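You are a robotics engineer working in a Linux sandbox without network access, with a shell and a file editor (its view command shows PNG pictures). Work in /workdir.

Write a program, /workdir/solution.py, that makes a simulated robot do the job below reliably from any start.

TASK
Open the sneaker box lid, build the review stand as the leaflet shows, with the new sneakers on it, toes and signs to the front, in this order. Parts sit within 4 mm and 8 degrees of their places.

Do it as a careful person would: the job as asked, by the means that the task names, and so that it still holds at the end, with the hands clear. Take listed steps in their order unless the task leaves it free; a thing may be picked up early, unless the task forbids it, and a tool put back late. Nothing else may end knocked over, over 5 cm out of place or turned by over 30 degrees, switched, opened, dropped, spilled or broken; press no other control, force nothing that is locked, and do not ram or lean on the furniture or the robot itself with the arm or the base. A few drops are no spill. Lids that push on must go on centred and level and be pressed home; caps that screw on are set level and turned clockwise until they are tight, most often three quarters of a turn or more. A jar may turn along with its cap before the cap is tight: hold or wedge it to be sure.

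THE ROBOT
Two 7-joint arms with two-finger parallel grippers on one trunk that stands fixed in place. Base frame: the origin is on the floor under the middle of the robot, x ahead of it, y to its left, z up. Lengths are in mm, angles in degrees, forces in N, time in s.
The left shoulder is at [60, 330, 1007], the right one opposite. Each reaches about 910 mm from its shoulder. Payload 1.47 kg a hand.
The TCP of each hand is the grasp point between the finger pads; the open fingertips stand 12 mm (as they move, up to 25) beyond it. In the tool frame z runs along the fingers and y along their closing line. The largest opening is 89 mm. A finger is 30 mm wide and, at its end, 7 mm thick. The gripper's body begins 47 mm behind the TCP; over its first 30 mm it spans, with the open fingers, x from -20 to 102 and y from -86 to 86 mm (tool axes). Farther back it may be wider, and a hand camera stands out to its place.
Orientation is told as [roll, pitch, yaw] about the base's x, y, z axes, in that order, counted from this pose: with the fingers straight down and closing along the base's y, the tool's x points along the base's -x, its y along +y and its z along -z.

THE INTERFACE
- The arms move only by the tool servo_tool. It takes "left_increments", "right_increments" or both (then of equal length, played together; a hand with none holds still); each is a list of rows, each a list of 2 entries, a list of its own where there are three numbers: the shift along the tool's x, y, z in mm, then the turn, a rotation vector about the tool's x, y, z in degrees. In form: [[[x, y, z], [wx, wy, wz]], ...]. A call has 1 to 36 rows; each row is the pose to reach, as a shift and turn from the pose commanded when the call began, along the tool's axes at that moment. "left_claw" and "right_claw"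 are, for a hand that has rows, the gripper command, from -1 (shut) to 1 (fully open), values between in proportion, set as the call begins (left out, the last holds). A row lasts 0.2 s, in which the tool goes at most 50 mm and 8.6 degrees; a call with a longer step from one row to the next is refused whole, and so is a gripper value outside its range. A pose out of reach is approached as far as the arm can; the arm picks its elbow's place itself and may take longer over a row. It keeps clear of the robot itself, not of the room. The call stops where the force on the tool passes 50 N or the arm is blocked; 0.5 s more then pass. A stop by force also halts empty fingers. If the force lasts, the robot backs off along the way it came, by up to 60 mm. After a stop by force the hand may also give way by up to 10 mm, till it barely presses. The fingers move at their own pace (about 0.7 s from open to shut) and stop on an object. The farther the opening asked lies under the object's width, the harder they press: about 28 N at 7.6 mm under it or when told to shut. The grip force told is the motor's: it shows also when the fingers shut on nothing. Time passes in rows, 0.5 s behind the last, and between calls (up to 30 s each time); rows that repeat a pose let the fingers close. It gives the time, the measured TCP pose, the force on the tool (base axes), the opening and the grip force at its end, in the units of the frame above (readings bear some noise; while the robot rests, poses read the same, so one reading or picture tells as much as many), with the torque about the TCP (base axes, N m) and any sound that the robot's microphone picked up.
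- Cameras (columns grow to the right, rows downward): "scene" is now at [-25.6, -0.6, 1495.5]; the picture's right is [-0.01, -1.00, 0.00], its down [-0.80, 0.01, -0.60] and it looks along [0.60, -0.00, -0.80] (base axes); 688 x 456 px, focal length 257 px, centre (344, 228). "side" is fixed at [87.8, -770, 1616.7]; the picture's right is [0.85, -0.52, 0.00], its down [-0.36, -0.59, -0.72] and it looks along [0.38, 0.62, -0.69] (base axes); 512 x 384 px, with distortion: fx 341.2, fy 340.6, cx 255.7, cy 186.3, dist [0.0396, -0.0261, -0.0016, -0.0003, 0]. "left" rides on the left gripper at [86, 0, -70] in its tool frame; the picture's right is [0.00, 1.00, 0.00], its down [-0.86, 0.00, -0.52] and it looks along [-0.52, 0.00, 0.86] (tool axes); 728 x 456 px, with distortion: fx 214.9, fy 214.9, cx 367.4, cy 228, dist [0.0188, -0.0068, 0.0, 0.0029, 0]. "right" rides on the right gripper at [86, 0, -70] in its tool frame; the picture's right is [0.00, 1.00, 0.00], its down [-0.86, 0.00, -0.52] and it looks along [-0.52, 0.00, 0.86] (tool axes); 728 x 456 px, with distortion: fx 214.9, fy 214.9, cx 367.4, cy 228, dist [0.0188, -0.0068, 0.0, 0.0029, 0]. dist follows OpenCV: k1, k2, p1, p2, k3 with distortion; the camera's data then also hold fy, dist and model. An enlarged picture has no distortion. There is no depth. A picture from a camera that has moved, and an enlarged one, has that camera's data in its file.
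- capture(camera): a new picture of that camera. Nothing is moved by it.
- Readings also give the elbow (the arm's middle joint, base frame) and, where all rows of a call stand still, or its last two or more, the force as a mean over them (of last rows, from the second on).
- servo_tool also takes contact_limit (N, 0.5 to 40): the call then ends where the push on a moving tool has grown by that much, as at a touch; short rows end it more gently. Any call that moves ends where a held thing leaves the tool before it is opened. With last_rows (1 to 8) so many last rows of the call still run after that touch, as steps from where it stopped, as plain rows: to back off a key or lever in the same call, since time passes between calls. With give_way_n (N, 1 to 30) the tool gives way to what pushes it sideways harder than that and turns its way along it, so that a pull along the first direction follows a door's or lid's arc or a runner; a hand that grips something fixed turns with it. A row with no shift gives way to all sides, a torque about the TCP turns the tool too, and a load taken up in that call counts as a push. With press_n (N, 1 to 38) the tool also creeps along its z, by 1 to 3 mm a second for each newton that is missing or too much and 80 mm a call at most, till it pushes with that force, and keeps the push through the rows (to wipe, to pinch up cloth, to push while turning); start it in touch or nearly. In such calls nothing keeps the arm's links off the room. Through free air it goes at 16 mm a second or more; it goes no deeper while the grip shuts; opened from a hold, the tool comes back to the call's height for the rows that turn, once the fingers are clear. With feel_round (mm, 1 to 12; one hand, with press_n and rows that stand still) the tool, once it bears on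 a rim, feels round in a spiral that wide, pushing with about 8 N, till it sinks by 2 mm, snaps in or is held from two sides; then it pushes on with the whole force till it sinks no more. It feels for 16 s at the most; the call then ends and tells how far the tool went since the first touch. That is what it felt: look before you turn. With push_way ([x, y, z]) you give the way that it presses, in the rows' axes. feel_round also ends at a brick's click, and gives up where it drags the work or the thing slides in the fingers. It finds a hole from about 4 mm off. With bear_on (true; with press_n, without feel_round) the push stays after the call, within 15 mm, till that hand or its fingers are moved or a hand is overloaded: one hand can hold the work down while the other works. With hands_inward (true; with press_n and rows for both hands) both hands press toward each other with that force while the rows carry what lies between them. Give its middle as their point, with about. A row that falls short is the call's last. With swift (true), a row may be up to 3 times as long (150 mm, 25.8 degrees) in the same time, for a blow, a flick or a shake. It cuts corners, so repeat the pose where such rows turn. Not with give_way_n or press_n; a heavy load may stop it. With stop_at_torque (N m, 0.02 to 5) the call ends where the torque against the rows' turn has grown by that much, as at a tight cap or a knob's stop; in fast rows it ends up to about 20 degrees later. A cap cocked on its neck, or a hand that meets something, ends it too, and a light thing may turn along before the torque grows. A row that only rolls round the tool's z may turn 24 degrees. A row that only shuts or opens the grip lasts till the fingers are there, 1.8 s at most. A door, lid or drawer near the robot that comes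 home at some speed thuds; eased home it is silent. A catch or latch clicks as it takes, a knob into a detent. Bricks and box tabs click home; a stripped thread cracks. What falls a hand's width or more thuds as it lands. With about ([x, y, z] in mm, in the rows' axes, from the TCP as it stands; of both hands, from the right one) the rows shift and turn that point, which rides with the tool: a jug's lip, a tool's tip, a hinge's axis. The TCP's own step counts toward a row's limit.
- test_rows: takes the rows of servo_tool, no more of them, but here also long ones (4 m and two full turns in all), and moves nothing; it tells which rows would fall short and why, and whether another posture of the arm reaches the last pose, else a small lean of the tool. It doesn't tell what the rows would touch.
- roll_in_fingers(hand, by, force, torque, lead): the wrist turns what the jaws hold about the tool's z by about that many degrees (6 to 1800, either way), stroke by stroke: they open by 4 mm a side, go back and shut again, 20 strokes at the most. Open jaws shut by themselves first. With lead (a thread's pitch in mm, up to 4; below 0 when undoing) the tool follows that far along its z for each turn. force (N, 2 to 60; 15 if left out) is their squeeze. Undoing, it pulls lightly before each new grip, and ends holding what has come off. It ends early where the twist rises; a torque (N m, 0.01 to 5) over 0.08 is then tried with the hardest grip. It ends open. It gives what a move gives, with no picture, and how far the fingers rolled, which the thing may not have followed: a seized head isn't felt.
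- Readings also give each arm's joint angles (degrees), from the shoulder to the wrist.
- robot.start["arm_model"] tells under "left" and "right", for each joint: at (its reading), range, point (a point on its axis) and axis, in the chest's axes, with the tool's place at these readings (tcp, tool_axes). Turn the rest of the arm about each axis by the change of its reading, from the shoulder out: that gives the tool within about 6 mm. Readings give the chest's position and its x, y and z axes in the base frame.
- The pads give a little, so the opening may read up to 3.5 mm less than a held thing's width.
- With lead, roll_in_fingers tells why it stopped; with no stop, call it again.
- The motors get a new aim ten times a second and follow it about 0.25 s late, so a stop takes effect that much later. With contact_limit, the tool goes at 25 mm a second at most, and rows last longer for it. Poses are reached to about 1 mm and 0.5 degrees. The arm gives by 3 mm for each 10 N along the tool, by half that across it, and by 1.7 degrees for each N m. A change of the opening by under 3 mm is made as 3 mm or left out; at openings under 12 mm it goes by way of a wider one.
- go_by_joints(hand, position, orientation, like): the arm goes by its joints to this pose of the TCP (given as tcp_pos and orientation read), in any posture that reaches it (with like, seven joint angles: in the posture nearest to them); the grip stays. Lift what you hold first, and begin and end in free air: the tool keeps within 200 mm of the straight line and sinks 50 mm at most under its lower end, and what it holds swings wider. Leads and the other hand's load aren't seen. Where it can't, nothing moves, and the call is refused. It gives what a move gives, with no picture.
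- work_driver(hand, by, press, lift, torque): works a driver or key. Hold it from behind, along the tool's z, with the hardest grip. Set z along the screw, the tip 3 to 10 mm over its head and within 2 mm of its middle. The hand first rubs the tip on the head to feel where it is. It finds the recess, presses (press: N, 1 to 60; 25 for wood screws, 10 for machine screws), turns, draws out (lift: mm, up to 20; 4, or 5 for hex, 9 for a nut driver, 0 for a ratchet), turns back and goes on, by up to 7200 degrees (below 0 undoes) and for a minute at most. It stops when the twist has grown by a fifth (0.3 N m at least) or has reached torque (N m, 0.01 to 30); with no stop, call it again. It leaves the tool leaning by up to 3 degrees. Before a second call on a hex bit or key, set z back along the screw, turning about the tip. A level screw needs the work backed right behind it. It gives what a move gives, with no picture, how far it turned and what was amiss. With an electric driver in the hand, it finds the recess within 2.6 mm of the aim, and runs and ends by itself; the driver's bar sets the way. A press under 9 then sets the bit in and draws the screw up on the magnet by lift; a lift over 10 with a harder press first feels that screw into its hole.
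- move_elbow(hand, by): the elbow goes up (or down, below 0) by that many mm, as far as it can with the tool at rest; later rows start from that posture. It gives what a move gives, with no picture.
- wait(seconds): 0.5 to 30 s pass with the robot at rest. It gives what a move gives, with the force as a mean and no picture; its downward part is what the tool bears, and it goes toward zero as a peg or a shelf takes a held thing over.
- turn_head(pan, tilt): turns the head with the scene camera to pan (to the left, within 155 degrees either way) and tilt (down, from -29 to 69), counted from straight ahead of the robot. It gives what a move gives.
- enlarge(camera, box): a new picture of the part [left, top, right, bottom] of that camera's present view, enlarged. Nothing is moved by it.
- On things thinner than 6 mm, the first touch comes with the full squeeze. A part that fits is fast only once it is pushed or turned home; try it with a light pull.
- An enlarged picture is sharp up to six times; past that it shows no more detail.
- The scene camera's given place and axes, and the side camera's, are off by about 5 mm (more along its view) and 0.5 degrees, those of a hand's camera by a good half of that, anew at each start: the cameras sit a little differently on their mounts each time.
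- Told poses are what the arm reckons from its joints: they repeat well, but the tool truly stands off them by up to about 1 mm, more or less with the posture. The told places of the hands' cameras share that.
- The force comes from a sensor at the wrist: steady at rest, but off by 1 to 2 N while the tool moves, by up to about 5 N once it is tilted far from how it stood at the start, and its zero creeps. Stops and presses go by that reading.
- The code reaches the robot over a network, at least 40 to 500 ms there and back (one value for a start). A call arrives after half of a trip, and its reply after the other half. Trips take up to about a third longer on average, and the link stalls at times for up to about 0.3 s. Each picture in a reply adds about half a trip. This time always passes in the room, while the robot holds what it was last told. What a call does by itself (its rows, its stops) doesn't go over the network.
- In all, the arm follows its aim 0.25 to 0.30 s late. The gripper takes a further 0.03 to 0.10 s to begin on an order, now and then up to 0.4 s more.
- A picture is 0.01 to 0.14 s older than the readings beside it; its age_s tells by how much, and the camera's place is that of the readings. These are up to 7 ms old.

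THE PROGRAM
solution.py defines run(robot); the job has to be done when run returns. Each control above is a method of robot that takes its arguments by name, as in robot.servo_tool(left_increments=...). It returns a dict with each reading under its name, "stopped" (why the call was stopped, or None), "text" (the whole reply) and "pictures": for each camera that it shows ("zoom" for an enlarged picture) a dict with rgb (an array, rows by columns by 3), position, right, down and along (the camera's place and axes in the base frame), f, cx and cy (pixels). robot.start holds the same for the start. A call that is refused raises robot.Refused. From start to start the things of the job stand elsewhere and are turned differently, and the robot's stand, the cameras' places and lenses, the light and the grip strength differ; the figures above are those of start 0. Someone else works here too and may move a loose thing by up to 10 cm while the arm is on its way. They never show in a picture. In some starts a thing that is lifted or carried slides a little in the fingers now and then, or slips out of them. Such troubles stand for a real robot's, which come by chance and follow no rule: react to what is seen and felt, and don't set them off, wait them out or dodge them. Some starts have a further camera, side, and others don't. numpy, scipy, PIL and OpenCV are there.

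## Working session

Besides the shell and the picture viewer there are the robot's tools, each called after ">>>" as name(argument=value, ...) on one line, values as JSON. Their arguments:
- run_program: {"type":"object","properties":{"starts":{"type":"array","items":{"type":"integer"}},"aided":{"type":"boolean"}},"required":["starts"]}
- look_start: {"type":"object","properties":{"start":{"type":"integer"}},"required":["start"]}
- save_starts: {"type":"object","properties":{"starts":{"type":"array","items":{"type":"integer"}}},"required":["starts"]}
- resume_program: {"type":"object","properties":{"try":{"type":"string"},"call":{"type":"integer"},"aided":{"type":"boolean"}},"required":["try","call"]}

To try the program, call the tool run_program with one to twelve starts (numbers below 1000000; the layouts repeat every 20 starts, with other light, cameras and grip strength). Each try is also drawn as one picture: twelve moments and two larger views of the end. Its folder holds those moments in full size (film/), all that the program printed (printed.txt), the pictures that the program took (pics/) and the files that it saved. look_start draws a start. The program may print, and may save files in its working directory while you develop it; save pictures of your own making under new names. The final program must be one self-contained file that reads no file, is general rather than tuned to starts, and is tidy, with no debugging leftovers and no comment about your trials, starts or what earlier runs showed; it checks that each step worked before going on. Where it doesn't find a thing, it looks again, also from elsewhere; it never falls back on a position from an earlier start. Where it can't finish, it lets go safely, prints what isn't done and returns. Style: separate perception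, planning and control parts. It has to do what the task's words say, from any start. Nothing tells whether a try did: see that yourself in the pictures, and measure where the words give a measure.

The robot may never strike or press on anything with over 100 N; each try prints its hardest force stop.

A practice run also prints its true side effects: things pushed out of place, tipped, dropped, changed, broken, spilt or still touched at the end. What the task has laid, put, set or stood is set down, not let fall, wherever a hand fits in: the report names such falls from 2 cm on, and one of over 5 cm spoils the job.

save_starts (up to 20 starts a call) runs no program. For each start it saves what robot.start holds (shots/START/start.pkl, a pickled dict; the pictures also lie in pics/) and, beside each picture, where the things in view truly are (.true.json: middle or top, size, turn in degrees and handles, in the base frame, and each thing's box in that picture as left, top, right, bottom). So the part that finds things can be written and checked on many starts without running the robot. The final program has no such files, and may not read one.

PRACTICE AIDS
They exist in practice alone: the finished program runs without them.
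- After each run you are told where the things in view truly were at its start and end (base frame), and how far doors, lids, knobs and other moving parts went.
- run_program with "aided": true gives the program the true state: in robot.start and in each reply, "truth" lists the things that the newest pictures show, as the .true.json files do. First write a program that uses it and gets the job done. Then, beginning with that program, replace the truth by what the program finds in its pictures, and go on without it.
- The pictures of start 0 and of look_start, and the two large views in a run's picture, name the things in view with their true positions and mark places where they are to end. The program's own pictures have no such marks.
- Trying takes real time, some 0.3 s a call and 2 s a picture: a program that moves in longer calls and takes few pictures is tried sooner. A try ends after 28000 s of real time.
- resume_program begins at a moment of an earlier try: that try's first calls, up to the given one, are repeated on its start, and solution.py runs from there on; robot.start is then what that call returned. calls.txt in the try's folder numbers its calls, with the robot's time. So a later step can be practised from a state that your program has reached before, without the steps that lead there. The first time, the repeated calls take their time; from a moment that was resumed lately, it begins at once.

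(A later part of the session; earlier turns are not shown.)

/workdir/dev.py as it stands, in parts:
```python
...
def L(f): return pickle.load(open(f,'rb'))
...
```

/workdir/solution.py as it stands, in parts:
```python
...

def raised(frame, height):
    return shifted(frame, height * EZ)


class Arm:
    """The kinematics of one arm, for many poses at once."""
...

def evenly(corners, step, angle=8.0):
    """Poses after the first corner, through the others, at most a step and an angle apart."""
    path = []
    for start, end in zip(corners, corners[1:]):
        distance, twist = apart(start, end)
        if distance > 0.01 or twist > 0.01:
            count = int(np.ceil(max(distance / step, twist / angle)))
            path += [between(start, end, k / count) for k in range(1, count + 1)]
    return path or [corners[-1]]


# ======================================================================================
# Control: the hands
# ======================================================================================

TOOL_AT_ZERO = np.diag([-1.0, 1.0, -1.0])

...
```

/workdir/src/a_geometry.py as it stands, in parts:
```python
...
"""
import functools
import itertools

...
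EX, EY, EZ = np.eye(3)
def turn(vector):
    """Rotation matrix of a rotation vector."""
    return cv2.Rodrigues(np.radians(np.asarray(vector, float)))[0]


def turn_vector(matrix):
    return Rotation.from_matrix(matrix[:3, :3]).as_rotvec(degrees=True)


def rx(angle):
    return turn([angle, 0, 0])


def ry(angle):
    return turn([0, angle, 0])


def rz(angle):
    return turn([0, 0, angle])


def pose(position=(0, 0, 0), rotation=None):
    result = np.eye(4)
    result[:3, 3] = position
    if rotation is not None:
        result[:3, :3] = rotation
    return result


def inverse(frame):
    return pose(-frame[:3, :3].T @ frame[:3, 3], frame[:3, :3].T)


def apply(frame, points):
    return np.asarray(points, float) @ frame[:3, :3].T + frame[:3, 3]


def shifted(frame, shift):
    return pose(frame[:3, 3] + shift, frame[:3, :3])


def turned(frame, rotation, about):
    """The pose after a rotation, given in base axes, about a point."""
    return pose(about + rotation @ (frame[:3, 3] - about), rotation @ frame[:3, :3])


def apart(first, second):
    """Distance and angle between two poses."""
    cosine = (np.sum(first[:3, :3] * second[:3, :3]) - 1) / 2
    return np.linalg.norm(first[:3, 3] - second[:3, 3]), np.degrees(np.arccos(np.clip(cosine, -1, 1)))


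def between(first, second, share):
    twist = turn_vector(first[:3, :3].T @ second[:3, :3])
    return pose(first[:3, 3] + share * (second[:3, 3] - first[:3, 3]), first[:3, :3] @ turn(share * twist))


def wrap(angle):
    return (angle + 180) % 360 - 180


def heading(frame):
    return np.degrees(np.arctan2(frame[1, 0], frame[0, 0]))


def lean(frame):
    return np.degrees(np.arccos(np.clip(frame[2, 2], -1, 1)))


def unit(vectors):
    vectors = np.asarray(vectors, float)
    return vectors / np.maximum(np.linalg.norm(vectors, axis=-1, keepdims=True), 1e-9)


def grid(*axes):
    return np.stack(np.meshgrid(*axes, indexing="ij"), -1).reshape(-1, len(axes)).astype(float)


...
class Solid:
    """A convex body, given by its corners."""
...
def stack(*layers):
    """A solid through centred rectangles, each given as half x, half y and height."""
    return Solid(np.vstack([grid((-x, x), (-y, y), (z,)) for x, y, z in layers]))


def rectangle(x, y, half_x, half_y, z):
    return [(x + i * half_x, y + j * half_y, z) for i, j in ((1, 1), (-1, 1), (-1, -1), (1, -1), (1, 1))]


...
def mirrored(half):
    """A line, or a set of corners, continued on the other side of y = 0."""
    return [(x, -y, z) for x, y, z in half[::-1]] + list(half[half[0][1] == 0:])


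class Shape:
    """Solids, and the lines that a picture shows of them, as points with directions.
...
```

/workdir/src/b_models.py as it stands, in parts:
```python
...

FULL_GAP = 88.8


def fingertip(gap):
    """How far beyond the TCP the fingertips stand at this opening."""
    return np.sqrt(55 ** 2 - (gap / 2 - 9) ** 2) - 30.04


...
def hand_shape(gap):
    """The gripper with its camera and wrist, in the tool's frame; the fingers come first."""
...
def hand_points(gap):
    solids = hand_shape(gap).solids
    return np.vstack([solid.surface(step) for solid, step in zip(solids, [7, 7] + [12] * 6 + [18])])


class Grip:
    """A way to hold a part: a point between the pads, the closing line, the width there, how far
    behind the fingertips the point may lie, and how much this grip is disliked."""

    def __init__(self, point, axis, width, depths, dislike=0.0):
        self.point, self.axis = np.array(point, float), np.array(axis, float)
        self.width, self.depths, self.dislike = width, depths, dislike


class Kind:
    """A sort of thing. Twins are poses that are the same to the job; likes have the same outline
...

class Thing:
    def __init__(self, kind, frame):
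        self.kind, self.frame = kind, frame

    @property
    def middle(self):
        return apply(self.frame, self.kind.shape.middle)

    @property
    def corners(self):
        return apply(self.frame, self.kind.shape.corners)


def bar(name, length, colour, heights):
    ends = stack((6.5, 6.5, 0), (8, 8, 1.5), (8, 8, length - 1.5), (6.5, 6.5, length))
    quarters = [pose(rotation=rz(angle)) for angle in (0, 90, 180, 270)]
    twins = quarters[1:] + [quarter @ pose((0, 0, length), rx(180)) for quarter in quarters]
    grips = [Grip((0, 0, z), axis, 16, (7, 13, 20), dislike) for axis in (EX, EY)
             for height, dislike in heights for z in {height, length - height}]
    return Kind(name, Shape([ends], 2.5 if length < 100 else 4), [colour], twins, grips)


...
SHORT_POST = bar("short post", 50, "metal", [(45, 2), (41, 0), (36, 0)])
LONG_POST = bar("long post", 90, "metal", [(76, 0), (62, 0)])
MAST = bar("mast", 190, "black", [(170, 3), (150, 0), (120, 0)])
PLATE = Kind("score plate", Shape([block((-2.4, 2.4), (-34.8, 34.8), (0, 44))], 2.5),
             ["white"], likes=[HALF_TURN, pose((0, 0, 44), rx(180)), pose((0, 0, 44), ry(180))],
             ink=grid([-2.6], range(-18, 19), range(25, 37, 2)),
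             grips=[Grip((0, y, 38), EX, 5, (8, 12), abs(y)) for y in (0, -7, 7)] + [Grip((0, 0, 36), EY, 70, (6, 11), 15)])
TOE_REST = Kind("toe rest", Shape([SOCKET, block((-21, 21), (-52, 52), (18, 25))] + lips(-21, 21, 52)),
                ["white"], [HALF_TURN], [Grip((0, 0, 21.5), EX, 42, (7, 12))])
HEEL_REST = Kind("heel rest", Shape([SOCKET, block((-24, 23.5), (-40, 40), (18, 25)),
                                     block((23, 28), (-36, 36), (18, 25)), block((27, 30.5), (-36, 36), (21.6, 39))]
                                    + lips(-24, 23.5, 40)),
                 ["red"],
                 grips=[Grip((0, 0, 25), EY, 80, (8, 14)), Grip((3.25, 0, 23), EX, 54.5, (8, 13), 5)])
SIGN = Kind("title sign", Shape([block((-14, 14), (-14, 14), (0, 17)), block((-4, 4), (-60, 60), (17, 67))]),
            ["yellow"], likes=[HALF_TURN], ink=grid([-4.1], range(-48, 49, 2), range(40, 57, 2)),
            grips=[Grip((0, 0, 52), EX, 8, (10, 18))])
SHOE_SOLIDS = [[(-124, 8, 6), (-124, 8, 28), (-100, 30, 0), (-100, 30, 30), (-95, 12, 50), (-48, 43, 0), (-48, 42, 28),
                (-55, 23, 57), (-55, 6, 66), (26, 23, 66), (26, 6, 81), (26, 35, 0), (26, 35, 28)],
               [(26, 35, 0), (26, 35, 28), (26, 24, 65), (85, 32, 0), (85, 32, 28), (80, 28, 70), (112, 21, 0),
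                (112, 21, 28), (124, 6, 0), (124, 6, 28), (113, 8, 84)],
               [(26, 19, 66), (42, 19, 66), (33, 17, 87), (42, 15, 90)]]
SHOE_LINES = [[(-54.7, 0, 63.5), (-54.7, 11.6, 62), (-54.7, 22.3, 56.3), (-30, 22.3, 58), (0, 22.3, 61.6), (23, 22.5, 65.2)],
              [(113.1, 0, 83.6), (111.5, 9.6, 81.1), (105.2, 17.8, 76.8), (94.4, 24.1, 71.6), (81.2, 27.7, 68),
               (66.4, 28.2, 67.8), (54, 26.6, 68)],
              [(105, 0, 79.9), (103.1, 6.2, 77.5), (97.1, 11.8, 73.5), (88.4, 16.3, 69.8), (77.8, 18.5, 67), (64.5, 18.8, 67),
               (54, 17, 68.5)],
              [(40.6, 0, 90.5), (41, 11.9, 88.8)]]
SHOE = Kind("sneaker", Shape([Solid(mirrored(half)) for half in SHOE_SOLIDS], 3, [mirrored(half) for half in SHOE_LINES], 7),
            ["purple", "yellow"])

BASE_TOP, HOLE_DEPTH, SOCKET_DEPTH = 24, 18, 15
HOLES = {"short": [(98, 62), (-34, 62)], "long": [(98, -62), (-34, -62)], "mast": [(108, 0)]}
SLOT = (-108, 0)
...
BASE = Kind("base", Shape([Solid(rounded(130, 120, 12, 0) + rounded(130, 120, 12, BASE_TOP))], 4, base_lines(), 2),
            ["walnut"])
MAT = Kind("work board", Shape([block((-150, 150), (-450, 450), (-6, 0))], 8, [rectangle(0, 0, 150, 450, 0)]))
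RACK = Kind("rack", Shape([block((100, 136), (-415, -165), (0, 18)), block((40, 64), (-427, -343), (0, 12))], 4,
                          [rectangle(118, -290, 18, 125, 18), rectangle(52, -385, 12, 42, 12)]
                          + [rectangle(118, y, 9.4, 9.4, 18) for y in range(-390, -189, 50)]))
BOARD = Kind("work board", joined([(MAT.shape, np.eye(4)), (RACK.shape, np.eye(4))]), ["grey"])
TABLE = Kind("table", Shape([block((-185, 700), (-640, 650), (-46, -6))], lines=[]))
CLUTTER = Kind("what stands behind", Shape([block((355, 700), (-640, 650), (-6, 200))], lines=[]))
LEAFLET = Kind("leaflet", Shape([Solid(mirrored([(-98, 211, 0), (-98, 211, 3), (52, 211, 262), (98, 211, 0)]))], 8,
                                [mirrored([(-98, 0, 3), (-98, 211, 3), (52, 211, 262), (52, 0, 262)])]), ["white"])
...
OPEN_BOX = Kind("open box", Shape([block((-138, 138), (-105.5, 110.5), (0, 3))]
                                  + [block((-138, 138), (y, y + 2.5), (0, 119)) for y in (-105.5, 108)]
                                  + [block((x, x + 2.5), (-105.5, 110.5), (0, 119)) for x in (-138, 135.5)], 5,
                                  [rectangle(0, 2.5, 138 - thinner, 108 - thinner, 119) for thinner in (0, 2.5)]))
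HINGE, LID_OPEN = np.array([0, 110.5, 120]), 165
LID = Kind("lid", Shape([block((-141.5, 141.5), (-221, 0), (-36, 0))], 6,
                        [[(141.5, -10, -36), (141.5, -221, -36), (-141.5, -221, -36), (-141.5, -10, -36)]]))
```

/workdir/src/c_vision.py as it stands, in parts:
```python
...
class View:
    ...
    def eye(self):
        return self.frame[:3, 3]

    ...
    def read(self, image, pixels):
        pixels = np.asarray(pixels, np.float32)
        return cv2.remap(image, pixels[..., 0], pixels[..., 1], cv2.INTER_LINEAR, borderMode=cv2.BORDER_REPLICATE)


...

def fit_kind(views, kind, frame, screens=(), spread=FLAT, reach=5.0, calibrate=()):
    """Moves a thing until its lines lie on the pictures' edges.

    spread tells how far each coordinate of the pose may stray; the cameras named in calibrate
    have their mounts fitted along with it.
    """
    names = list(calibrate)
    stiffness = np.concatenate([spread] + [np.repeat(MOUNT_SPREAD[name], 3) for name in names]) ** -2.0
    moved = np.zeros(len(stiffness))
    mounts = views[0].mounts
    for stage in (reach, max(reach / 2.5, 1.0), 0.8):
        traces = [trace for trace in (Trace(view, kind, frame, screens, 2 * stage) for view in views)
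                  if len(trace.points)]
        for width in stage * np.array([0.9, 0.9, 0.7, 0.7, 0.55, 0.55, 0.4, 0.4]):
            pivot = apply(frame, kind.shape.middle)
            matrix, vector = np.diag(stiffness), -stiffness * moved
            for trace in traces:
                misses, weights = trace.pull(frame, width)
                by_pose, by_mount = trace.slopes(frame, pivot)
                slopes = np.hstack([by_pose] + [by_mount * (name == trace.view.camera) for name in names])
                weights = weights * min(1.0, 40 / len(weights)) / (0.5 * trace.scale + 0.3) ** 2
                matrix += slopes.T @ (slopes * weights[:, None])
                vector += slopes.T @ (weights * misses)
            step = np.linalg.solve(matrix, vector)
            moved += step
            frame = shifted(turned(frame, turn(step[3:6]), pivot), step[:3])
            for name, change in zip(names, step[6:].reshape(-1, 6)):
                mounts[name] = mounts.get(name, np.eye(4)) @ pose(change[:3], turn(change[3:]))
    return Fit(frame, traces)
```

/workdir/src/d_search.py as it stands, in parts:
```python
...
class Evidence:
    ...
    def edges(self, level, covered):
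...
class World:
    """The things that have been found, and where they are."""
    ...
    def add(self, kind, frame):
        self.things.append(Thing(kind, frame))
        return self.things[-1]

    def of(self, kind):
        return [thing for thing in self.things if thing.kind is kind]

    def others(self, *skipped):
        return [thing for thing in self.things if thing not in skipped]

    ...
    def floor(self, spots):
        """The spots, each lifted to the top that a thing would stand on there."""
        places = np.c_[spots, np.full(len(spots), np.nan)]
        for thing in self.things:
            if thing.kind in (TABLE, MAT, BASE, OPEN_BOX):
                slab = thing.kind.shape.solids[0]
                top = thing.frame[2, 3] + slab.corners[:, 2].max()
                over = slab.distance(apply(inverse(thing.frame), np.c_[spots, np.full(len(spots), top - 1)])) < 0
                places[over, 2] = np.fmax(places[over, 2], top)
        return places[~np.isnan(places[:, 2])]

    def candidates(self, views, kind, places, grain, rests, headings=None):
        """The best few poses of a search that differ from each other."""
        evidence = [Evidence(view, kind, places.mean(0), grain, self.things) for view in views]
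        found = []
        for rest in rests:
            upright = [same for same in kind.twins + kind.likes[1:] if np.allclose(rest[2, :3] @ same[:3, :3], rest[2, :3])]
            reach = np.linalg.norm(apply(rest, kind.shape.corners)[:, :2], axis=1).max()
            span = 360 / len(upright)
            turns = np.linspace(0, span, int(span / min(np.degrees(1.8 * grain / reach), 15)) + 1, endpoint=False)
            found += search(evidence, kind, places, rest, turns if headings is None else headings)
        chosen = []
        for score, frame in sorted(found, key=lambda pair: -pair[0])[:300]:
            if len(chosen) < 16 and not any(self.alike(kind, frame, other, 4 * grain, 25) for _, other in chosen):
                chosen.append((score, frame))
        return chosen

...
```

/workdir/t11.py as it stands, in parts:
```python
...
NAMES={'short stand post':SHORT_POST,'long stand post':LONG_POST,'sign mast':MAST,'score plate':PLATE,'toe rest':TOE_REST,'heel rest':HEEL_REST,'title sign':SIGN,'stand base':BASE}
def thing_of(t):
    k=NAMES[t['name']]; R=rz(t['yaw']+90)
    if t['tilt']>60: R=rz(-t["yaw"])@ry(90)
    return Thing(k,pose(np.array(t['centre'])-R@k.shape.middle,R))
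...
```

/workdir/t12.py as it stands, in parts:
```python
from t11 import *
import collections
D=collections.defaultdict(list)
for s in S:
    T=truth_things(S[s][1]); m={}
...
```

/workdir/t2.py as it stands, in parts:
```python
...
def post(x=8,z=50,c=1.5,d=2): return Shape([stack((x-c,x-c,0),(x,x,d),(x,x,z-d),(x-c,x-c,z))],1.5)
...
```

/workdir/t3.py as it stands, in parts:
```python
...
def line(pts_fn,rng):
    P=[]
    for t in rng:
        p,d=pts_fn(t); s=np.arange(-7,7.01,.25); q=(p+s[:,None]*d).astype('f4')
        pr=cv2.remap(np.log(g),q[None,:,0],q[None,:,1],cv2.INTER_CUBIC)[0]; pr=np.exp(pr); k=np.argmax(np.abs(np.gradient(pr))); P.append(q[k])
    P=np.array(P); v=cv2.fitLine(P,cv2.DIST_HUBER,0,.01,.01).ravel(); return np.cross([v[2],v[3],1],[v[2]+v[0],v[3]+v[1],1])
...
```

```bash
cd /workdir; python3 - <<'E'
import pickle
print([pickle.load(open(f'shots/{s}/start.pkl','rb'))['head pan, tilt'] for s in range(20)])
def sub(p,a,b):
    s=open(p).read(); assert s.count(a)==1,(p,a,s.count(a)); open(p,'w').write(s.replace(a,b))
sub('src/a_geometry.py','import functools\n','import collections\nimport functools\n')
sub('src/a_geometry.py','''def turned(frame''','''def raised(frame, height):
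    return shifted(frame, height * EZ)


def turned(frame''')
sub('src/a_geometry.py','''def wrap(angle''','''def evenly(corners, step, angle=8.0):
    """Poses after the first corner, through the others, at most a step and an angle apart."""
    path = []
    for start, end in zip(corners, corners[1:]):
        distance, twist = apart(start, end)
        if distance > 0.01 or twist > 0.01:
            count = int(np.ceil(max(distance / step, twist / angle)))
            path += [between(start, end, k / count) for k in range(1, count + 1)]
    return path or [corners[-1]]


def swept(points, frames):
    return np.vstack([apply(frame, points) for frame in frames])


def wrap(angle''')
p='src/b_models.py'
sub(p,'''    behind the fingertips the point may lie, and how much this grip is disliked."""

    def __init__(self, point, axis, width, depths, dislike=0.0):
        self.point, self.axis = np.array(point, float), np.array(axis, float)
        self.width, self.depths, self.dislike = width, depths, dislike
''','''    behind the fingertips the point may lie, and how much this grip is disliked. A grip that
    reaches into a hollow has one way in, given as a turn about the closing line."""

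    def __init__(self, point, axis, width, depths, dislike=0.0, way_in=None):
        self.point, self.axis = np.array(point, float), np.array(axis, float)
        self.width, self.depths, self.dislike, self.way_in = width, depths, dislike, way_in
''')
sub(p,'''class Thing:
    def __init__(self, kind, frame):
        self.kind, self.frame = kind, frame
''','''class Thing:
    """A thing in its pose, with the things that move along with it."""

    def __init__(self, kind, frame):
        self.kind, self.frame, self.riders = kind, frame, []

    def move(self, frame):
        change = frame @ inverse(self.frame)
        for thing in [self] + self.riders:
            thing.frame = change @ thing.frame
''')
sub(p,'''SHOE = Kind("sneaker", Shape([Solid(mirrored(half)) for half in SHOE_SOLIDS], 3, [mirrored(half) for half in SHOE_LINES], 7),
            ["purple", "yellow"])
''','''COLLAR_GRIPS = [Grip((x, side * (34.9 - 0.15 * x), z), rz(-5.5 * side) @ rx(5.5 * side) @ EY, 8, (14,), way_in=-tilt)
                for x, z, tilt in ((66, 52, 0), (74, 56, 15), (82, 60, 30), (84, 64, 40)) for side in (1, -1)]
SHOE = Kind("sneaker", Shape([Solid(mirrored(half)) for half in SHOE_SOLIDS], 3, [mirrored(half) for half in SHOE_LINES], 7),
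            ["purple", "yellow"], grips=COLLAR_GRIPS)
''')
sub(p,'''RACK = Kind("rack"''','''RACK_HOLES = [(118, y) for y in range(-390, -189, 50)]
RACK = Kind("rack"''')
sub(p,'''[rectangle(118, y, 9.4, 9.4, 18) for y in range(-390, -189, 50)]''','''[rectangle(*hole, 9.4, 9.4, 18) for hole in RACK_HOLES]''')
s=open(p).read()+'''
FLOORS = (TABLE, MAT, BASE, OPEN_BOX)
PARTS = {SIGN: 1, HEEL_REST: 2, TOE_REST: 2, PLATE: 1, MAST: 1, LONG_POST: 2, SHORT_POST: 2}


class Step:
    """A picture of the leaflet: a part, its seat on the base, how deep it goes in, and the step that it sits on."""

    def __init__(self, name, kind, spot, height, depth, under=None):
        self.name, self.kind, self.seat, self.depth, self.under = name, kind, pose((*spot, height)), depth, under


def leaflet_steps():
    floor = BASE_TOP - HOLE_DEPTH

    def in_hole(name, kind, spot):
        return Step(name, kind, spot, floor, HOLE_DEPTH)

    def on_top(name, kind, post):
        return Step(name, kind, post.seat[:2, 3], floor + post.kind.shape.high[2] - SOCKET_DEPTH, SOCKET_DEPTH, post)

    posts = [in_hole(f"{end} {kind.name}", kind, hole) for kind, holes in ((SHORT_POST, "short"), (LONG_POST, "long"))
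             for end, hole in zip(("rear", "front"), HOLES[holes])]
    heels = [on_top(f"{foot} heel rest", HEEL_REST, post) for foot, post in zip(("right", "left"), posts[0::2])]
    toes = [on_top(f"{foot} toe rest", TOE_REST, post) for foot, post in zip(("right", "left"), posts[1::2])]
    shoes = [Step(f"{foot} sneaker", SHOE, (-1.5, heel.seat[1, 3]), heel.seat[2, 3] + 25, 14)
             for foot, heel in zip(("right", "left"), heels)]
    mast = in_hole("mast", MAST, HOLES["mast"][0])
    return [in_hole("score plate", PLATE, SLOT), *posts, *heels, *toes, *shoes, mast, on_top("title sign", SIGN, mast)]
'''
open(p,'w').write(s)
p='src/c_vision.py'
sub(p,'''reach=5.0, calibrate=()):
    """Moves a thing until its lines lie on the pictures' edges.

    spread tells how far each coordinate of the pose may stray; the cameras named in calibrate
    have their mounts fitted along with it.
    """
''','''reach=5.0, calibrate=(), basis=None):
    """Moves a thing until its lines lie on the pictures' edges.

    spread tells how far it may shift along and turn about the axes of the basis, or else about its
    middle; the cameras named in calibrate have their mounts fitted along with it.
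    """
    axes = np.kron(np.eye(2), np.eye(3) if basis is None else basis[:3, :3])
''')
sub(p,'''            pivot = apply(frame, kind.shape.middle)
''','''            pivot = apply(frame, kind.shape.middle) if basis is None else basis[:3, 3]
''')
sub(p,'''np.hstack([by_pose] + ''','''np.hstack([by_pose @ axes] + ''')
sub(p,'''            frame = shifted(turned(frame, turn(step[3:6]), pivot), step[:3])
''','''            shift, twist = (axes @ step[:6]).reshape(2, 3)
            frame = shifted(turned(frame, turn(twist), pivot), shift)
''')
sub('src/d_search.py','if thing.kind in (TABLE, MAT, BASE, OPEN_BOX):','if thing.kind in FLOORS:')
E
cat > src/f_planning.py <<'E'


# ======================================================================================
# Planning: reach, clearance, grasps and routes
# ======================================================================================

SIDES = ("right", "left")
DOWN = np.diag([1.0, -1.0, -1.0])


def hand_axes(yaw, tilt=0.0):
    """The camera's side points toward yaw, and the fingers lean that way by tilt."""
    return rz(yaw) @ ry(-tilt) @ DOWN


def backed_off(tool, distance):
    """The tool's pose after it has gone up this far, square to the line along which it shuts."""
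    return shifted(tool, distance * unit(EZ - tool[2, 1] * tool[:3, 1]))


class Arm:
    """The kinematics of one arm, for many poses at once."""

    RADIUS, WRIST = 54, 247

    def __init__(self, model, chest):
        self.zero, self.limits = np.array(model["at"]), np.array(model["range"])
        self.points = apply(chest, model["point"])
        self.axes = unit(np.array(model["axis"]) @ chest[:3, :3].T)
        self.tool = chest @ pose(model["tcp"], np.transpose(model["tool_axes"]))
        self.shoulder = self.points[0]

    def chain(self, joints):
        """The joints' points and axes and the tool's pose."""
        angles = np.radians(joints - self.zero)[:, :, None, None]
        frames = np.tile(np.eye(4), (len(joints), 1, 1))
        points, axes = [], []
        for k, (point, axis) in enumerate(zip(self.points, self.axes)):
            points.append(frames[:, :3, :3] @ point + frames[:, :3, 3])
            axes.append(frames[:, :3, :3] @ axis)
            cross = np.cross(np.eye(3), axis)
            rotation = np.eye(3) + np.sin(angles[:, k]) * cross + (1 - np.cos(angles[:, k])) * (cross @ cross)
            frames[:, :3, 3] += (frames[:, :3, :3] @ (point - rotation @ point)[..., None])[..., 0]
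            frames[:, :3, :3] = frames[:, :3, :3] @ rotation
        return np.stack(points, 1), np.stack(axes, 1), frames @ self.tool

    def shape(self, joints):
        """Blocks around the limbs."""
        points, cube = self.chain(joints[None])[0][0, [0, 2, 3, 5, 6]], grid(*[(-self.RADIUS, self.RADIUS)] * 3)
        return Shape([Solid(np.vstack([start + cube, end + cube])) for start, end in zip(points, points[1:])], lines=[])

    def bearing(self, position):
        offset = position - self.shoulder
        return np.degrees(np.arctan2(offset[..., 1], offset[..., 0]))

    def solve(self, tools):
        """Joint angles with the elbow up, and the strain of each posture (infinite where out of reach)."""
        tools = np.asarray(tools)
        joints = np.tile([0.0, 15, 0, 90, 0, 60, 0], (len(tools), 1))
        joints[:, 0] = self.bearing(tools[:, :3, 3] - self.WRIST * tools[:, :3, 2]) * self.axes[0, 2]
        _, axes, reached = self.chain(joints)
        rest = reached[:, :3, :3].transpose(0, 2, 1) @ tools[:, :3, :3]
        roll = np.arctan2(rest[:, 1, 0] - rest[:, 0, 1], rest[:, 0, 0] + rest[:, 1, 1])
        joints[:, 6] = np.degrees(roll) * np.sum(axes[:, 6] * reached[:, :3, 2], axis=1)
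        for _ in range(24):
            points, axes, reached = self.chain(joints)
            twist = Rotation.from_matrix(tools[:, :3, :3] @ reached[:, :3, :3].transpose(0, 2, 1)).as_rotvec()
            error = np.c_[(tools[:, :3, 3] - reached[:, :3, 3]) / 300, twist]
            slopes = np.concatenate([np.cross(axes, reached[:, None, :3, 3] - points) / 300, axes], 2)
            wish = -np.radians(joints) * [0, 0, 0.5, 0, 0.08, 0, 0]
            error_left = error - (wish[:, None] @ slopes)[:, 0]
            matrix = slopes.transpose(0, 2, 1) @ slopes + 0.001 * np.eye(6)
            step = wish + (slopes @ np.linalg.solve(matrix, error_left[..., None]))[..., 0]
            joints += np.degrees(step / np.maximum(np.abs(step).max(1, keepdims=True) / 0.35, 1))
            joints[:, 3] = np.maximum(joints[:, 3], 30)
        joints[:, 6] = wrap(joints[:, 6])
        room = np.minimum(joints - self.limits[:, 0], self.limits[:, 1] - joints).min(1)
        strain = (np.maximum(65 - joints[:, 3], 0) * 0.8 + np.maximum(45 - room, 0) * 0.6
                  + np.maximum(25 - joints[:, 5], 0) * 0.4)
        fine = (np.abs(error).max(1) < 0.006) & (room > 14) & (joints[:, 3] > 38)
        return joints, np.where(fine, strain, np.inf)

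    def strain_among(self, tools, things):
        """As solve, but a posture whose forearm comes near a thing counts as out of reach."""
        joints, strain = self.solve(tools)
        points, axes, _ = self.chain(joints)
        forearm = points[:, 5, None] - np.array([0, 70, 140])[:, None] * axes[:, 4, None]
        room = distances(forearm.reshape(-1, 3), things, self.RADIUS + 20).reshape(-1, 3).min(1) - self.RADIUS
        return joints, np.where(room > 6, strain + 20 - room, np.inf)


class Grasp:
    """The tool's pose in a part's frame, with the part's width and the opening to come and go with."""

    def __init__(self, tool, width, dislike=0.0):
        self.tool, self.width, self.dislike = tool, width, dislike
        self.opening = min(round(width) + 18, 88)


@functools.cache
def grasps_of(kind):
    grasps = []
    for grip in kind.grips:
        angles = range(0, 360, 15) if grip.way_in is None else [grip.way_in]
        for angle, side, depth in itertools.product(angles, (1, -1), grip.depths):
            approach = turn(angle * grip.axis) @ unit(grip.axis[2] * grip.axis - EZ)
            axes = np.c_[np.cross(side * grip.axis, approach), side * grip.axis, approach]
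            tool = pose(grip.point - (fingertip(grip.width) - depth) * approach, axes)
            grasp = Grasp(tool, grip.width, grip.dislike + 0.6 * (max(grip.depths) - depth))
            if grip.way_in is not None or kind.shape.distance(apply(tool, hand_points(grasp.opening))).min() > 3:
                grasps.append(grasp)
    return grasps


Move = collections.namedtuple("Move", "cost thing side grasp place")


def cheapest(moves):
    return min(filter(None, moves), key=lambda move: move.cost, default=None)


class Planner:
    """Chooses grasps, places, viewpoints and routes among the things that the world holds."""

    STEEPEST = 76

    def __init__(self, arms, world):
        self.arms, self.world = arms, world
        self.banned = set()

    def reach_costs(self, side, tools, things):
        """The cost of working at each pose and a little above it."""
        tools, arm = np.array(tools).reshape(-1, 4, 4), self.arms[side]
        tilts = np.degrees(np.arccos(np.clip(-tools[:, 2, 2], -1, 1)))
        wrists = tools[:, :3, 3] - arm.WRIST * tools[:, :3, 2]
        chosen = np.flatnonzero((tilts < self.STEEPEST) & (np.linalg.norm(wrists - arm.shoulder, axis=1) < 725))
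        costs = np.full(len(tools), np.inf)
        if len(chosen):
            above = tools[chosen] + pose(55 * EZ) - np.eye(4)
            strain = arm.strain_among(np.vstack([tools[chosen], above]), things)[1]
            costs[chosen] = strain.reshape(2, -1).max(0) + 0.25 * tilts[chosen]
        return costs

    @staticmethod
    def crowding(grasp, frame, things):
        """The cost of the hand's nearness to things as it comes down on a part in this pose, shuts and opens."""
        tool = frame @ grasp.tool
        points = np.vstack([swept(hand_points(grasp.opening), [backed_off(tool, z) for z in (0, 20, 45)]),
                            apply(tool, hand_points(round(grasp.width)))])
        room = clearance(points, things, 10)
        return np.inf if room < 2.5 else 0.4 * (10 - room) ** 2

    def transfer(self, thing, places, things, held=None):
        """The best move of a part to one of the places; held names the side and grasp that already have it."""
        places, options = [place @ twin for place in places for twin in thing.kind.twins], []
        for side in SIDES if held is None else held[:1]:
            if held is None:
                grasps = [grasp for grasp in grasps_of(thing.kind) if (side, grasp) not in self.banned]
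                picks = self.reach_costs(side, [thing.frame @ grasp.tool for grasp in grasps], things)
            else:
                grasps, picks = held[1:], [0.0]
            moves = [Move(pick + grasp.dislike, thing, side, grasp, place)
                     for pick, grasp in zip(picks, grasps) if pick < np.inf for place in places]
            puts = self.reach_costs(side, [move.place @ move.grasp.tool for move in moves], things)
            options += [move._replace(cost=move.cost + put) for move, put in zip(moves, puts) if put < np.inf]
        at_pick = functools.cache(lambda grasp: 0 if held else self.crowding(grasp, thing.frame, things))
        best, least = None, np.inf
        for move in sorted(options, key=lambda option: option.cost):
            if move.cost < least and move.cost + at_pick(move.grasp) < least:
                cost = move.cost + at_pick(move.grasp) + self.crowding(move.grasp, move.place, things)
                if cost < least:
                    best, least = move._replace(cost=cost), cost
        return best

    def stages(self, kind, things):
        """Free places where a part can wait: for each roomy spot and each way of resting, its poses there."""
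        mat, standing = self.world.of(MAT)[0], [thing for thing in things if thing.kind not in FLOORS[:3]]
        if kind in (MAST, LONG_POST, SHORT_POST):
            holes = [mat.frame @ pose((*hole, 0)) for hole in RACK_HOLES]
            parts = [thing for thing in standing if thing.kind is not RACK]
            yield [hole for hole in holes if clearance(apply(hole, kind.skin), parts) > 8]
        spots = np.vstack([apply(mat.frame, grid(range(-130, 131, 20), range(-590, 200, 20), [0])),
                           apply(self.world.of(BASE)[0].frame, [(32, 0, 0)])])
        spots = self.world.floor(spots[:, :2])
        holes = apply(self.world.of(BASE)[0].frame, BASE.shape.points)
        room = np.minimum(distances(spots + 15 * EZ, standing, 90), np.linalg.norm(spots[:, None, :2] - holes[:, :2], axis=2).min(1) + 15)
        merits = room - 0.08 * np.abs(np.linalg.norm(spots - self.arms["right"].shoulder, axis=1) - 560)
        for _ in range(5):
            spot = spots[merits.argmax()]
            merits[np.linalg.norm(spots - spot, axis=1) < 70] = -np.inf
            for rest in kind.steady:
                frames = [pose(spot, rz(angle)) @ rest for angle in range(0, 360, 30)]
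                yield [frame for frame in frames if self.world.bears(kind, frame) and clearance(apply(frame, kind.skin), standing) > 10]

    def regrasp(self, thing, place, things):
        """A move to a stage from which another grasp gets the part to the place, or at least sets it more upright."""
        righting = []
        for frames in self.stages(thing.kind, things):
            firsts = list(filter(None, (self.transfer(thing, [frame], things) for frame in frames)))
            seconds = [self.transfer(Thing(thing.kind, move.place), [place], things) for move in firsts]
            both = [first._replace(cost=first.cost + second.cost) for first, second in zip(firsts, seconds) if second]
            if both:
                return cheapest(both)
            righting += [move for move in firsts if lean(move.place) < lean(thing.frame) - 40]
        return cheapest(righting)

    def set_aside(self, thing, things, held=None):
        return next(filter(None, (self.transfer(thing, frames, things, held) for frames in self.stages(thing.kind, things))), None)

    def unblock(self, thing, place, loose):
        """A move that takes a neighbour out of the way of the hand."""
        near = sorted((other for other in loose if other is not thing), key=lambda other: np.linalg.norm(other.middle - thing.middle))
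        for group in itertools.chain.from_iterable(itertools.combinations(near[:4], count) for count in (1, 2, 3)):
            wished = self.transfer(thing, [place], self.world.others(thing, *group))
            if wished:
                hand = Thing(Kind("room for the hand", hand_shape(wished.grasp.opening)), thing.frame @ wished.grasp.tool)
                move = cheapest(self.set_aside(other, self.world.others(other) + [hand]) for other in group)
                if move:
                    return move
        return None

    def next_move(self, choices, place, loose):
        """The first move toward getting one of the parts to the place, and whether it gets it there."""
        direct = cheapest(self.transfer(thing, [place], self.world.others(thing)) for thing in choices)
        if direct:
            return direct, True
        return (cheapest(self.regrasp(thing, place, self.world.others(thing)) for thing in choices)
                or cheapest(self.unblock(thing, place, loose) for thing in choices)), False

    def viewpoint(self, side, target, distance, twist, tilt, points):
        """A free pose, near the wished twist and tilt, from which the hand's camera looks at the target."""
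        arm, options = self.arms[side], grid((distance, distance + 50, distance + 100), range(-90, 91, 15), range(0, 56, 5))
        axes = [hand_axes(arm.bearing(target), option[2]) @ rz(option[1]) for option in options]
        tools = [pose(target - one @ (CAMERA + option[0] * SIGHT), one) for option, one in zip(options, axes)]
        costs = arm.strain_among(tools, self.world.things)[1] + np.abs(options - (distance, twist, tilt)) @ (0.15, 0.3, 0.5)
        return next((tools[k] for k in np.argsort(costs) if costs[k] < np.inf
                     and clearance(apply(tools[k], points), self.world.things, 31) > 30), None)

    def leg(self, side, start, goal, step):
        """Poses on a straight line; the hand rolls the way that its last joint can follow."""
        ends, arm = [], self.arms[side]
        for frame in (start, goal):
            axes = frame[:3, :3] @ DOWN
            yaw = np.degrees(np.arctan2(axes[1, 0] - axes[0, 1], axes[0, 0] + axes[1, 1]))
            bearing = arm.bearing(frame[:3, 3] - arm.WRIST * frame[:3, 2])
            ends.append(np.r_[frame[:3, 3], bearing + wrap(yaw - bearing), turn_vector(rz(-yaw) @ axes)])
        change = ends[1] - ends[0]
        if apart(start, goal)[1] < 20:
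            change[3] = wrap(change[3])
        count = int(max(np.linalg.norm(change[:3]) / step, np.linalg.norm(change[3:]) / 7.5)) + 1
        values = ends[0] + np.outer(np.arange(1, count + 1) / count, change)
        return [pose(value[:3], rz(value[3]) @ turn(value[4:]) @ DOWN) for value in values]

    def route(self, side, start, goal, points, step=40.0):
        """Poses from start to goal that keep the points, given in the tool's frame, clear of all things."""
        things, arm = self.world.things, self.arms[side]
        tight = min(clearance(apply(frame, points), things, 18) for frame in (start, goal)) - 2
        inward = unit((arm.shoulder - (start[:3, 3] + goal[:3, 3]) / 2) * [1, 1, 0])
        for rise, pull in sorted(itertools.product(range(-150, 301, 30), (0, 90, 180)),
                                 key=lambda pair: abs(pair[0]) + 1.5 * pair[1]):
            level = max(start[2, 3], goal[2, 3]) + rise
            first, last = (raised(frame, max(level - frame[2, 3], 0)) for frame in (start, goal))
            across = self.leg(side, first, last, step)
            bulge = pull * np.sin(np.pi * np.arange(1, len(across) + 1) / len(across))
            across = [shifted(frame, amount * inward) for frame, amount in zip(across, bulge)]
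            path = evenly([start, first] + across + [goal], step)
            joints, strain = arm.strain_among(path, things)
            if np.isinf(strain[2:-1]).any() or np.abs(np.diff(joints[:, 6])).max(initial=0) > 90:
                continue
            needed = tight if np.all(np.array(apart(start, goal)) < 12) else 16
            if (clearance(swept(points, path), things, 18) > tight
                    and clearance(swept(points, evenly([first] + across, 20)), things, 18) > needed):
                return path
        return None
E
python3 - <<'E'
def sub(p,a,b):
    s=open(p).read(); assert s.count(a)==1,(p,a,s.count(a)); open(p,'w').write(s.replace(a,b))
p='/workdir/src/b_models.py'
sub(p,'''def bar(name''','''def distances(points, things, enough):
    """How far each point is from the nearest thing, up to what is enough."""
    result, low, high = np.full(len(points), float(enough)), points.min(0) - enough, points.max(0) + enough
    for thing in things:
        shape, corners = thing.kind.shape, thing.corners
        if np.all(corners.min(0) < high) and np.all(corners.max(0) > low):
            local = apply(inverse(thing.frame), points)
            near = ((local > shape.low - enough) & (local < shape.high + enough)).all(1)
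            if near.any():
                result[near] = np.minimum(result[near], shape.distance(local[near]))
    return result


def clearance(points, things, enough=25.0):
    return distances(points, things, enough).min()


def bar(name''')
sub(p,'FULL_GAP = 88.8\n','FULL_GAP = 88.8\nCAMERA, SIGHT = np.array([86.0, 0, -70]), ry(-19) @ EZ  # in the tool\'s frame; the sight passes the fingers\n')
sub('/workdir/src/d_search.py','''    def candidates(self''','''    def bears(self, kind, frame):
        """Whether one level top lies under all of a thing in this pose."""
        corners = apply(frame, kind.shape.corners)
        under = self.floor(corners[:, :2])
        return len(under) == len(corners) and np.all(np.abs(under[:, 2] - corners[:, 2].min()) < 1)

    def candidates(self''')
E
cat > t5.py <<'E'
from dev import *
from t11 import thing_of, NAMES
import sys,time
def arms_of(st):
    chest=pose(st['chest position'],np.transpose(st['chest axes'])); return {h:Arm(st['arm_model'][h],chest) for h in('left','right')}
def world_of(s):
    truth=[t for f in glob.glob(f'shots/{s}/pics/*.true.json') for t in json.load(open(f))['things']]
    seen={(t['name'],tuple(t['centre'])):t for t in truth}; W=World()
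    W.things=[thing_of(t) for t in seen.values() if t['name'] in NAMES]
    X,Y,_=[t for t in truth if t['name']=='sneaker box lid'][0]['centre']
    for k,x,y,z in((OPEN_BOX,0,11.5,716),(MAT,0,-321,716),(TABLE,0,-321,716),(CLUTTER,0,-321,716),(RACK,0,-321,716),(LEAFLET,259,-241,710),(SHOE,0,66,719),(SHOE,0,-36,719)): W.add(k,pose((X+x,Y+y,z)))
    W.add(LID,W.of(OPEN_BOX)[0].frame@pose(HINGE,rx(-LID_OPEN)))
    return W,X,Y
if __name__=='__main__':
  pull=sys.argv[1]=='p'
  for s in map(int,sys.argv[2:]):
    A=arms_of(L(f'shots/{s}/start.pkl')); W,X,Y=world_of(s); P=Planner(A,W); b=W.of(BASE)[0]
    done=[]; o=[]; t0=time.time()
    for st in leaflet_steps():
        for _ in range(5):
            ch=[t for t in W.of(st.kind) if t not in done][:1 if st.kind is SHOE else 2]
            m,fin=P.next_move(ch,b.frame@st.seat,[t for t in W.things if t.kind in PARTS and t not in done])
            if m is None: o.append(st.kind.name[:4]+':-----'); ch[0].frame=b.frame@st.seat; done.append(ch[0]); b.riders.append(ch[0]); break
            o.append('%s%s:%s%d/%d'%('' if fin else '*',m.thing.kind.name[:4],m.side[0].upper(),m.cost,180-lean(m.place@m.grasp.tool)))
            m.thing.frame=m.place
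            if fin: done.append(m.thing); b.riders.append(m.thing); break
        if st.kind is PLATE:
            if abs(heading(b.frame))>20: b.move(pose((X-40,Y-283,716)))
            if pull: b.move(shifted(b.frame,[min(0,max(565,X-45)-b.frame[0,3]),0,0]))
    print(s,b.frame[:2,3].round(),*o,'%.0fs'%(time.time()-t0),flush=True)
E
(python3 t5.py n 0 1 2 3 4 5 6 7 8 9 > /tmp/o1 2>&1 &  timeout 560 python3 t5.py n 10 11 12 13 14 15 16 17 18 19 > /tmp/o2 2>&1; wait); cat /tmp/o1 /tmp/o2
```

```text
[[-0.4, 52.9], [5.6, 44.9], [1.9, 52.1], [6.1, 46.6], [6.3, 53.9], [0.2, 49.4], [12.0, 51.9], [4.1, 45.7], [1.6, 51.9], [1.9, 47.2], [8.5, 47.4], [8.1, 53.0], [-0.1, 46.7], [7.3, 47.0], [-2.0, 46.3], [3.4, 48.6], [6.8, 53.8], [2.7, 50.9], [8.3, 49.6], [4.0, 46.0]]
Still running in the background as job /tmp/bash_jobs.1000/2b5a58a14e7d (pid 3713).
```

```bash
cat /tmp/o1 /tmp/o2
```

```text
0 [504. -48.] scor:R20/14 shor:R13/14 shor:R15/0 long:R0/0 long:R0/0 heel:R2/0 heel:R7/0 toe :R5/0 toe :R8/0 snea:----- snea:L9/15 mast:R0/0 titl:R0/0 6s
1 [645.  90.] scor:R25/14 shor:L25/30 shor:R60/45 long:R19/30 long:R7/14 heel:L13/14 heel:----- toe :L0/0 toe :R4/0 snea:----- snea:L11/15 mast:R49/45 titl:----- 12s
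2 [495. -60.] scor:R20/14 shor:R4/0 shor:R4/0 long:R0/0 long:R0/0 heel:R0/0 heel:R2/0 toe :R5/0 toe :L10/14 snea:----- snea:R10/15 mast:R0/0 titl:R0/0 6s
10 [605.  38.] scor:R34/30 shor:R26/30 shor:R36/30 long:R7/15 long:R7/15 heel:L26/30 heel:R15/15 toe :R0/0 toe :R0/0 snea:----- snea:L10/15 mast:R23/30 titl:R33/45 4s
11 [495.  90.] scor:R20/14 shor:L4/0 shor:R11/0 long:R0/0 long:R0/0 heel:R11/14 heel:R6/0 toe :L0/0 toe :R0/0 snea:----- snea:L12/5 mast:R7/14 titl:L7/14 8s
12 [645. -60.] scor:R20/14 shor:R23/30 shor:R5/0 long:R7/14 long:R7/14 heel:R28/14 heel:R28/14 toe :R0/0 toe :R0/0 snea:----- snea:L36/30 mast:R21/30 titl:----- 7s
13 [645.  40.] scor:R20/14 shor:R39/30 *shor:R49/30 shor:R13/14 long:R13/14 long:R7/14 heel:L24/30 *titl:R0/0 *toe :R0/0 *titl:R0/0 *titl:R0/0 *titl:R0/0 toe :L7/0 toe :R0/0 snea:----- snea:L21/15 mast:R30/30 titl:----- 93s
14 [ 645. -110.] scor:R31/14 shor:R26/14 shor:----- long:R7/14 long:R7/14 heel:R16/14 *toe :R13/14 *titl:R0/0 *toe :R0/0 *toe :R0/0 *toe :R0/0 toe :R0/0 toe :R0/0 snea:----- snea:R42/40 mast:R20/14 *titl:R45/0 titl:R45/45 117s
15 [570. -46.] scor:R20/14 shor:R22/30 shor:----- long:R0/0 long:R0/0 heel:R10/0 heel:R7/0 toe :R0/0 toe :R1/0 snea:----- snea:L13/15 mast:R7/14 titl:R14/30 75s
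16 [455. -12.] scor:R20/14 shor:R4/0 shor:R18/0 long:R0/0 long:R0/0 heel:R1/0 heel:R2/0 toe :L0/0 toe :R15/0 snea:----- snea:L12/15 mast:R0/0 titl:R0/0 6s
17 [521. -55.] scor:R20/14 shor:R4/0 shor:R26/14 long:R0/0 long:R0/0 heel:R1/0 heel:R5/0 toe :R0/0 toe :R8/0 snea:----- snea:L9/15 mast:R0/0 titl:R2/0 6s
18 [574.  44.] scor:R20/14 shor:R22/14 shor:----- long:R4/0 long:R0/0 heel:L11/14 heel:R7/0 toe :L0/0 toe :R2/0 snea:----- snea:L10/15 mast:R17/14 titl:R22/45 51s
19 [645.  40.] scor:R20/14 shor:L27/30 shor:R32/30 long:R14/14 long:R7/14 heel:R33/30 heel:R38/14 toe :R10/14 toe :R0/0 snea:----- snea:L21/15 mast:R30/30 titl:----- 4s
```

```bash
cd /workdir; pkill -f t5.py; cat /tmp/o1 | tail -3; cat > t20.py <<'E'
from t5 import *
s=2; A=arms_of(L(f'shots/{s}/start.pkl')); W,X,Y=world_of(s); P=Planner(A,W)
for t in W.of(SHOE):
  for g in grasps_of(SHOE):
    tool=t.frame@g.tool
    if tool[0,0]<0: continue
    pts=np.vstack([swept(hand_points(g.opening), [backed_off(tool, z) for z in (0, 20, 45)])])
    print(g.tool[:3,3],round(180-lean(tool)),P.reach_costs('left',[tool],W.others(t)),[(o.kind.name,round(float(clearance(pts,[o])),1)) for o in W.others(t) if clearance(pts,[o])<12])
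for s in (15,18,14):
  A=arms_of(L(f'shots/{s}/start.pkl')); W,X,Y=world_of(s); P=Planner(A,W)
  t=[t for t in W.of(SHORT_POST) if lean(t.frame)>45][0]; G=grasps_of(SHORT_POST); c=P.reach_costs('right',[t.frame@g.tool for g in G],W.others(t)); print(s,t.middle,t.frame[:3,2],(c<np.inf).sum())
  r=[]
  for g,ci in zip(G,c):
    tool=t.frame@g.tool
    if ci<np.inf and abs(tool[2,1])<.1:
      pts=swept(hand_points(g.opening), [backed_off(tool, z) for z in (0, 20, 45)])
      r.append((round(float(clearance(pts,W.others(t))),1),round(ci),round(180-lean(tool)),g.dislike,[(o.kind.name,round(float(clearance(pts,[o])),1)) for o in W.others(t) if clearance(pts,[o])<4]))
  print(*sorted(r,reverse=True)[:6],sep='\n')
E
python3 t20.py
```

```text
0 [504. -48.] scor:R20/14 shor:R13/14 shor:R15/0 long:R0/0 long:R0/0 heel:R2/0 heel:R7/0 toe :R5/0 toe :R8/0 snea:----- snea:L9/15 mast:R0/0 titl:R0/0 6s
1 [645.  90.] scor:R25/14 shor:L25/30 shor:R60/45 long:R19/30 long:R7/14 heel:L13/14 heel:----- toe :L0/0 toe :R4/0 snea:----- snea:L11/15 mast:R49/45 titl:----- 12s
2 [495. -60.] scor:R20/14 shor:R4/0 shor:R4/0 long:R0/0 long:R0/0 heel:R0/0 heel:R2/0 toe :R5/0 toe :L10/14 snea:----- snea:R10/15 mast:R0/0 titl:R0/0 6s
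[65.9  23.98 62.68] 6 [inf] [('open box', -1.1), ('lid', -17.5)]
[ 65.9  -23.98  62.68] 6 [inf] [('open box', 5.2), ('lid', -1.1)]
[71.14 23.08 66.32] 16 [inf] [('open box', -1.0), ('lid', -17.9)]
[ 71.14 -23.08  66.32] 16 [inf] [('open box', 8.2), ('lid', -2.0)]
[76.57 22.23 69.25] 30 [inf] [('open box', -1.2), ('lid', -17.6)]
[ 76.57 -22.23  69.25] 30 [inf] [('open box', 7.9), ('sneaker', 11.7), ('lid', -1.3)]
[77.06 22.18 72.18] 40 [inf] [('open box', -0.6), ('lid', -18.0)]
[ 77.06 -22.18  72.18] 40 [inf] [('open box', 8.7), ('sneaker', 10.6), ('lid', -0.8)]
[65.9  23.98 62.68] 6 [1.38] [('open box', 5.2)]
[ 65.9  -23.98  62.68] 6 [1.38] [('open box', -0.9)]
[71.14 23.08 66.32] 16 [6.9] [('open box', 9.2)]
[ 71.14 -23.08  66.32] 16 [inf] [('open box', -1.1)]
[76.57 22.23 69.25] 30 [35.78] [('open box', 9.7), ('sneaker', 11.7)]
[ 76.57 -22.23  69.25] 30 [30.39] [('open box', -1.2)]
[77.06 22.18 72.18] 40 [inf] [('open box', 10.1), ('sneaker', 10.8)]
[ 77.06 -22.18  72.18] 40 [inf] [('open box', -1.2)]
15 [ 760. -457.  718.] [-0.36  0.93  0.  ] 152
(1.1, 22, 0, 7.8, [('mast', 1.1), ('work board', 2.3), ('table', 1.6)])
(1.1, 22, 0, 7.8, [('mast', 1.1), ('work board', 2.3), ('table', 1.6)])
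(-4.4, 25, 0, 4.2, [('mast', 1.1), ('work board', -1.4), ('table', -4.4)])
(-4.4, 25, 0, 4.2, [('mast', 1.1), ('work board', -1.4), ('table', -4.4)])
(-5.2, 17, 15, 9.8, [('mast', -5.2), ('work board', 1.6), ('table', -2.2)])
(-5.2, 15, 15, 7.8, [('mast', -5.2), ('work board', 0.5), ('table', -2.2)])
18 [ 752. -253.  718.] [-0.02 -1.    0.  ] 110
(0.3, 6, 0, 7.8, [('long post', 3.1), ('long post', 2.3), ('work board', 0.3), ('table', 1.6)])
(0.2, 6, 0, 7.8, [('long post', 3.1), ('long post', 1.0), ('work board', 0.2), ('table', 1.6)])
(0.0, 6, 0, 7.8, [('long post', 3.1), ('long post', 2.3), ('work board', 0.0), ('table', 1.6)])
(-0.0, 6, 0, 7.8, [('long post', 3.1), ('long post', 1.0), ('work board', -0.0), ('table', 1.6)])
(-2.2, 15, 15, 9.8, [('long post', -1.7), ('long post', 3.5), ('work board', -1.6), ('table', -2.2)])
(-2.2, 15, 15, 9.8, [('long post', -2.0), ('long post', 3.5), ('work board', -1.6), ('table', -2.2)])
14 [ 827. -515.  718.] [ 0.97 -0.26  0.  ] 45
(-5.3, 12, 30, 9.8, [('long post', -1.5), ('heel rest', -3.2), ('mast', -4.2), ('work board', -2.5), ('table', -5.3), ('rack', -4.7)])
(-5.3, 12, 30, 7.8, [('long post', -2.2), ('heel rest', -3.3), ('mast', -3.5), ('work board', -2.5), ('table', -5.3), ('rack', -0.9)])
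(-5.3, 12, 30, 7.8, [('long post', -2.7), ('heel rest', -3.3), ('mast', -5.2), ('work board', -0.9), ('table', -5.3), ('rack', 1.5)])
(-6.5, 21, 15, 7.8, [('heel rest', -3.3), ('mast', -6.5), ('work board', -0.5), ('table', -2.2)])
(-7.0, 14, 30, 9.8, [('heel rest', -3.3), ('mast', -7.0), ('table', -5.3)])
(-7.2, 17, 15, 7.8, [('heel rest', -3.1), ('mast', -7.2), ('work board', -2.6), ('table', -2.2), ('rack', 2.7)])
```

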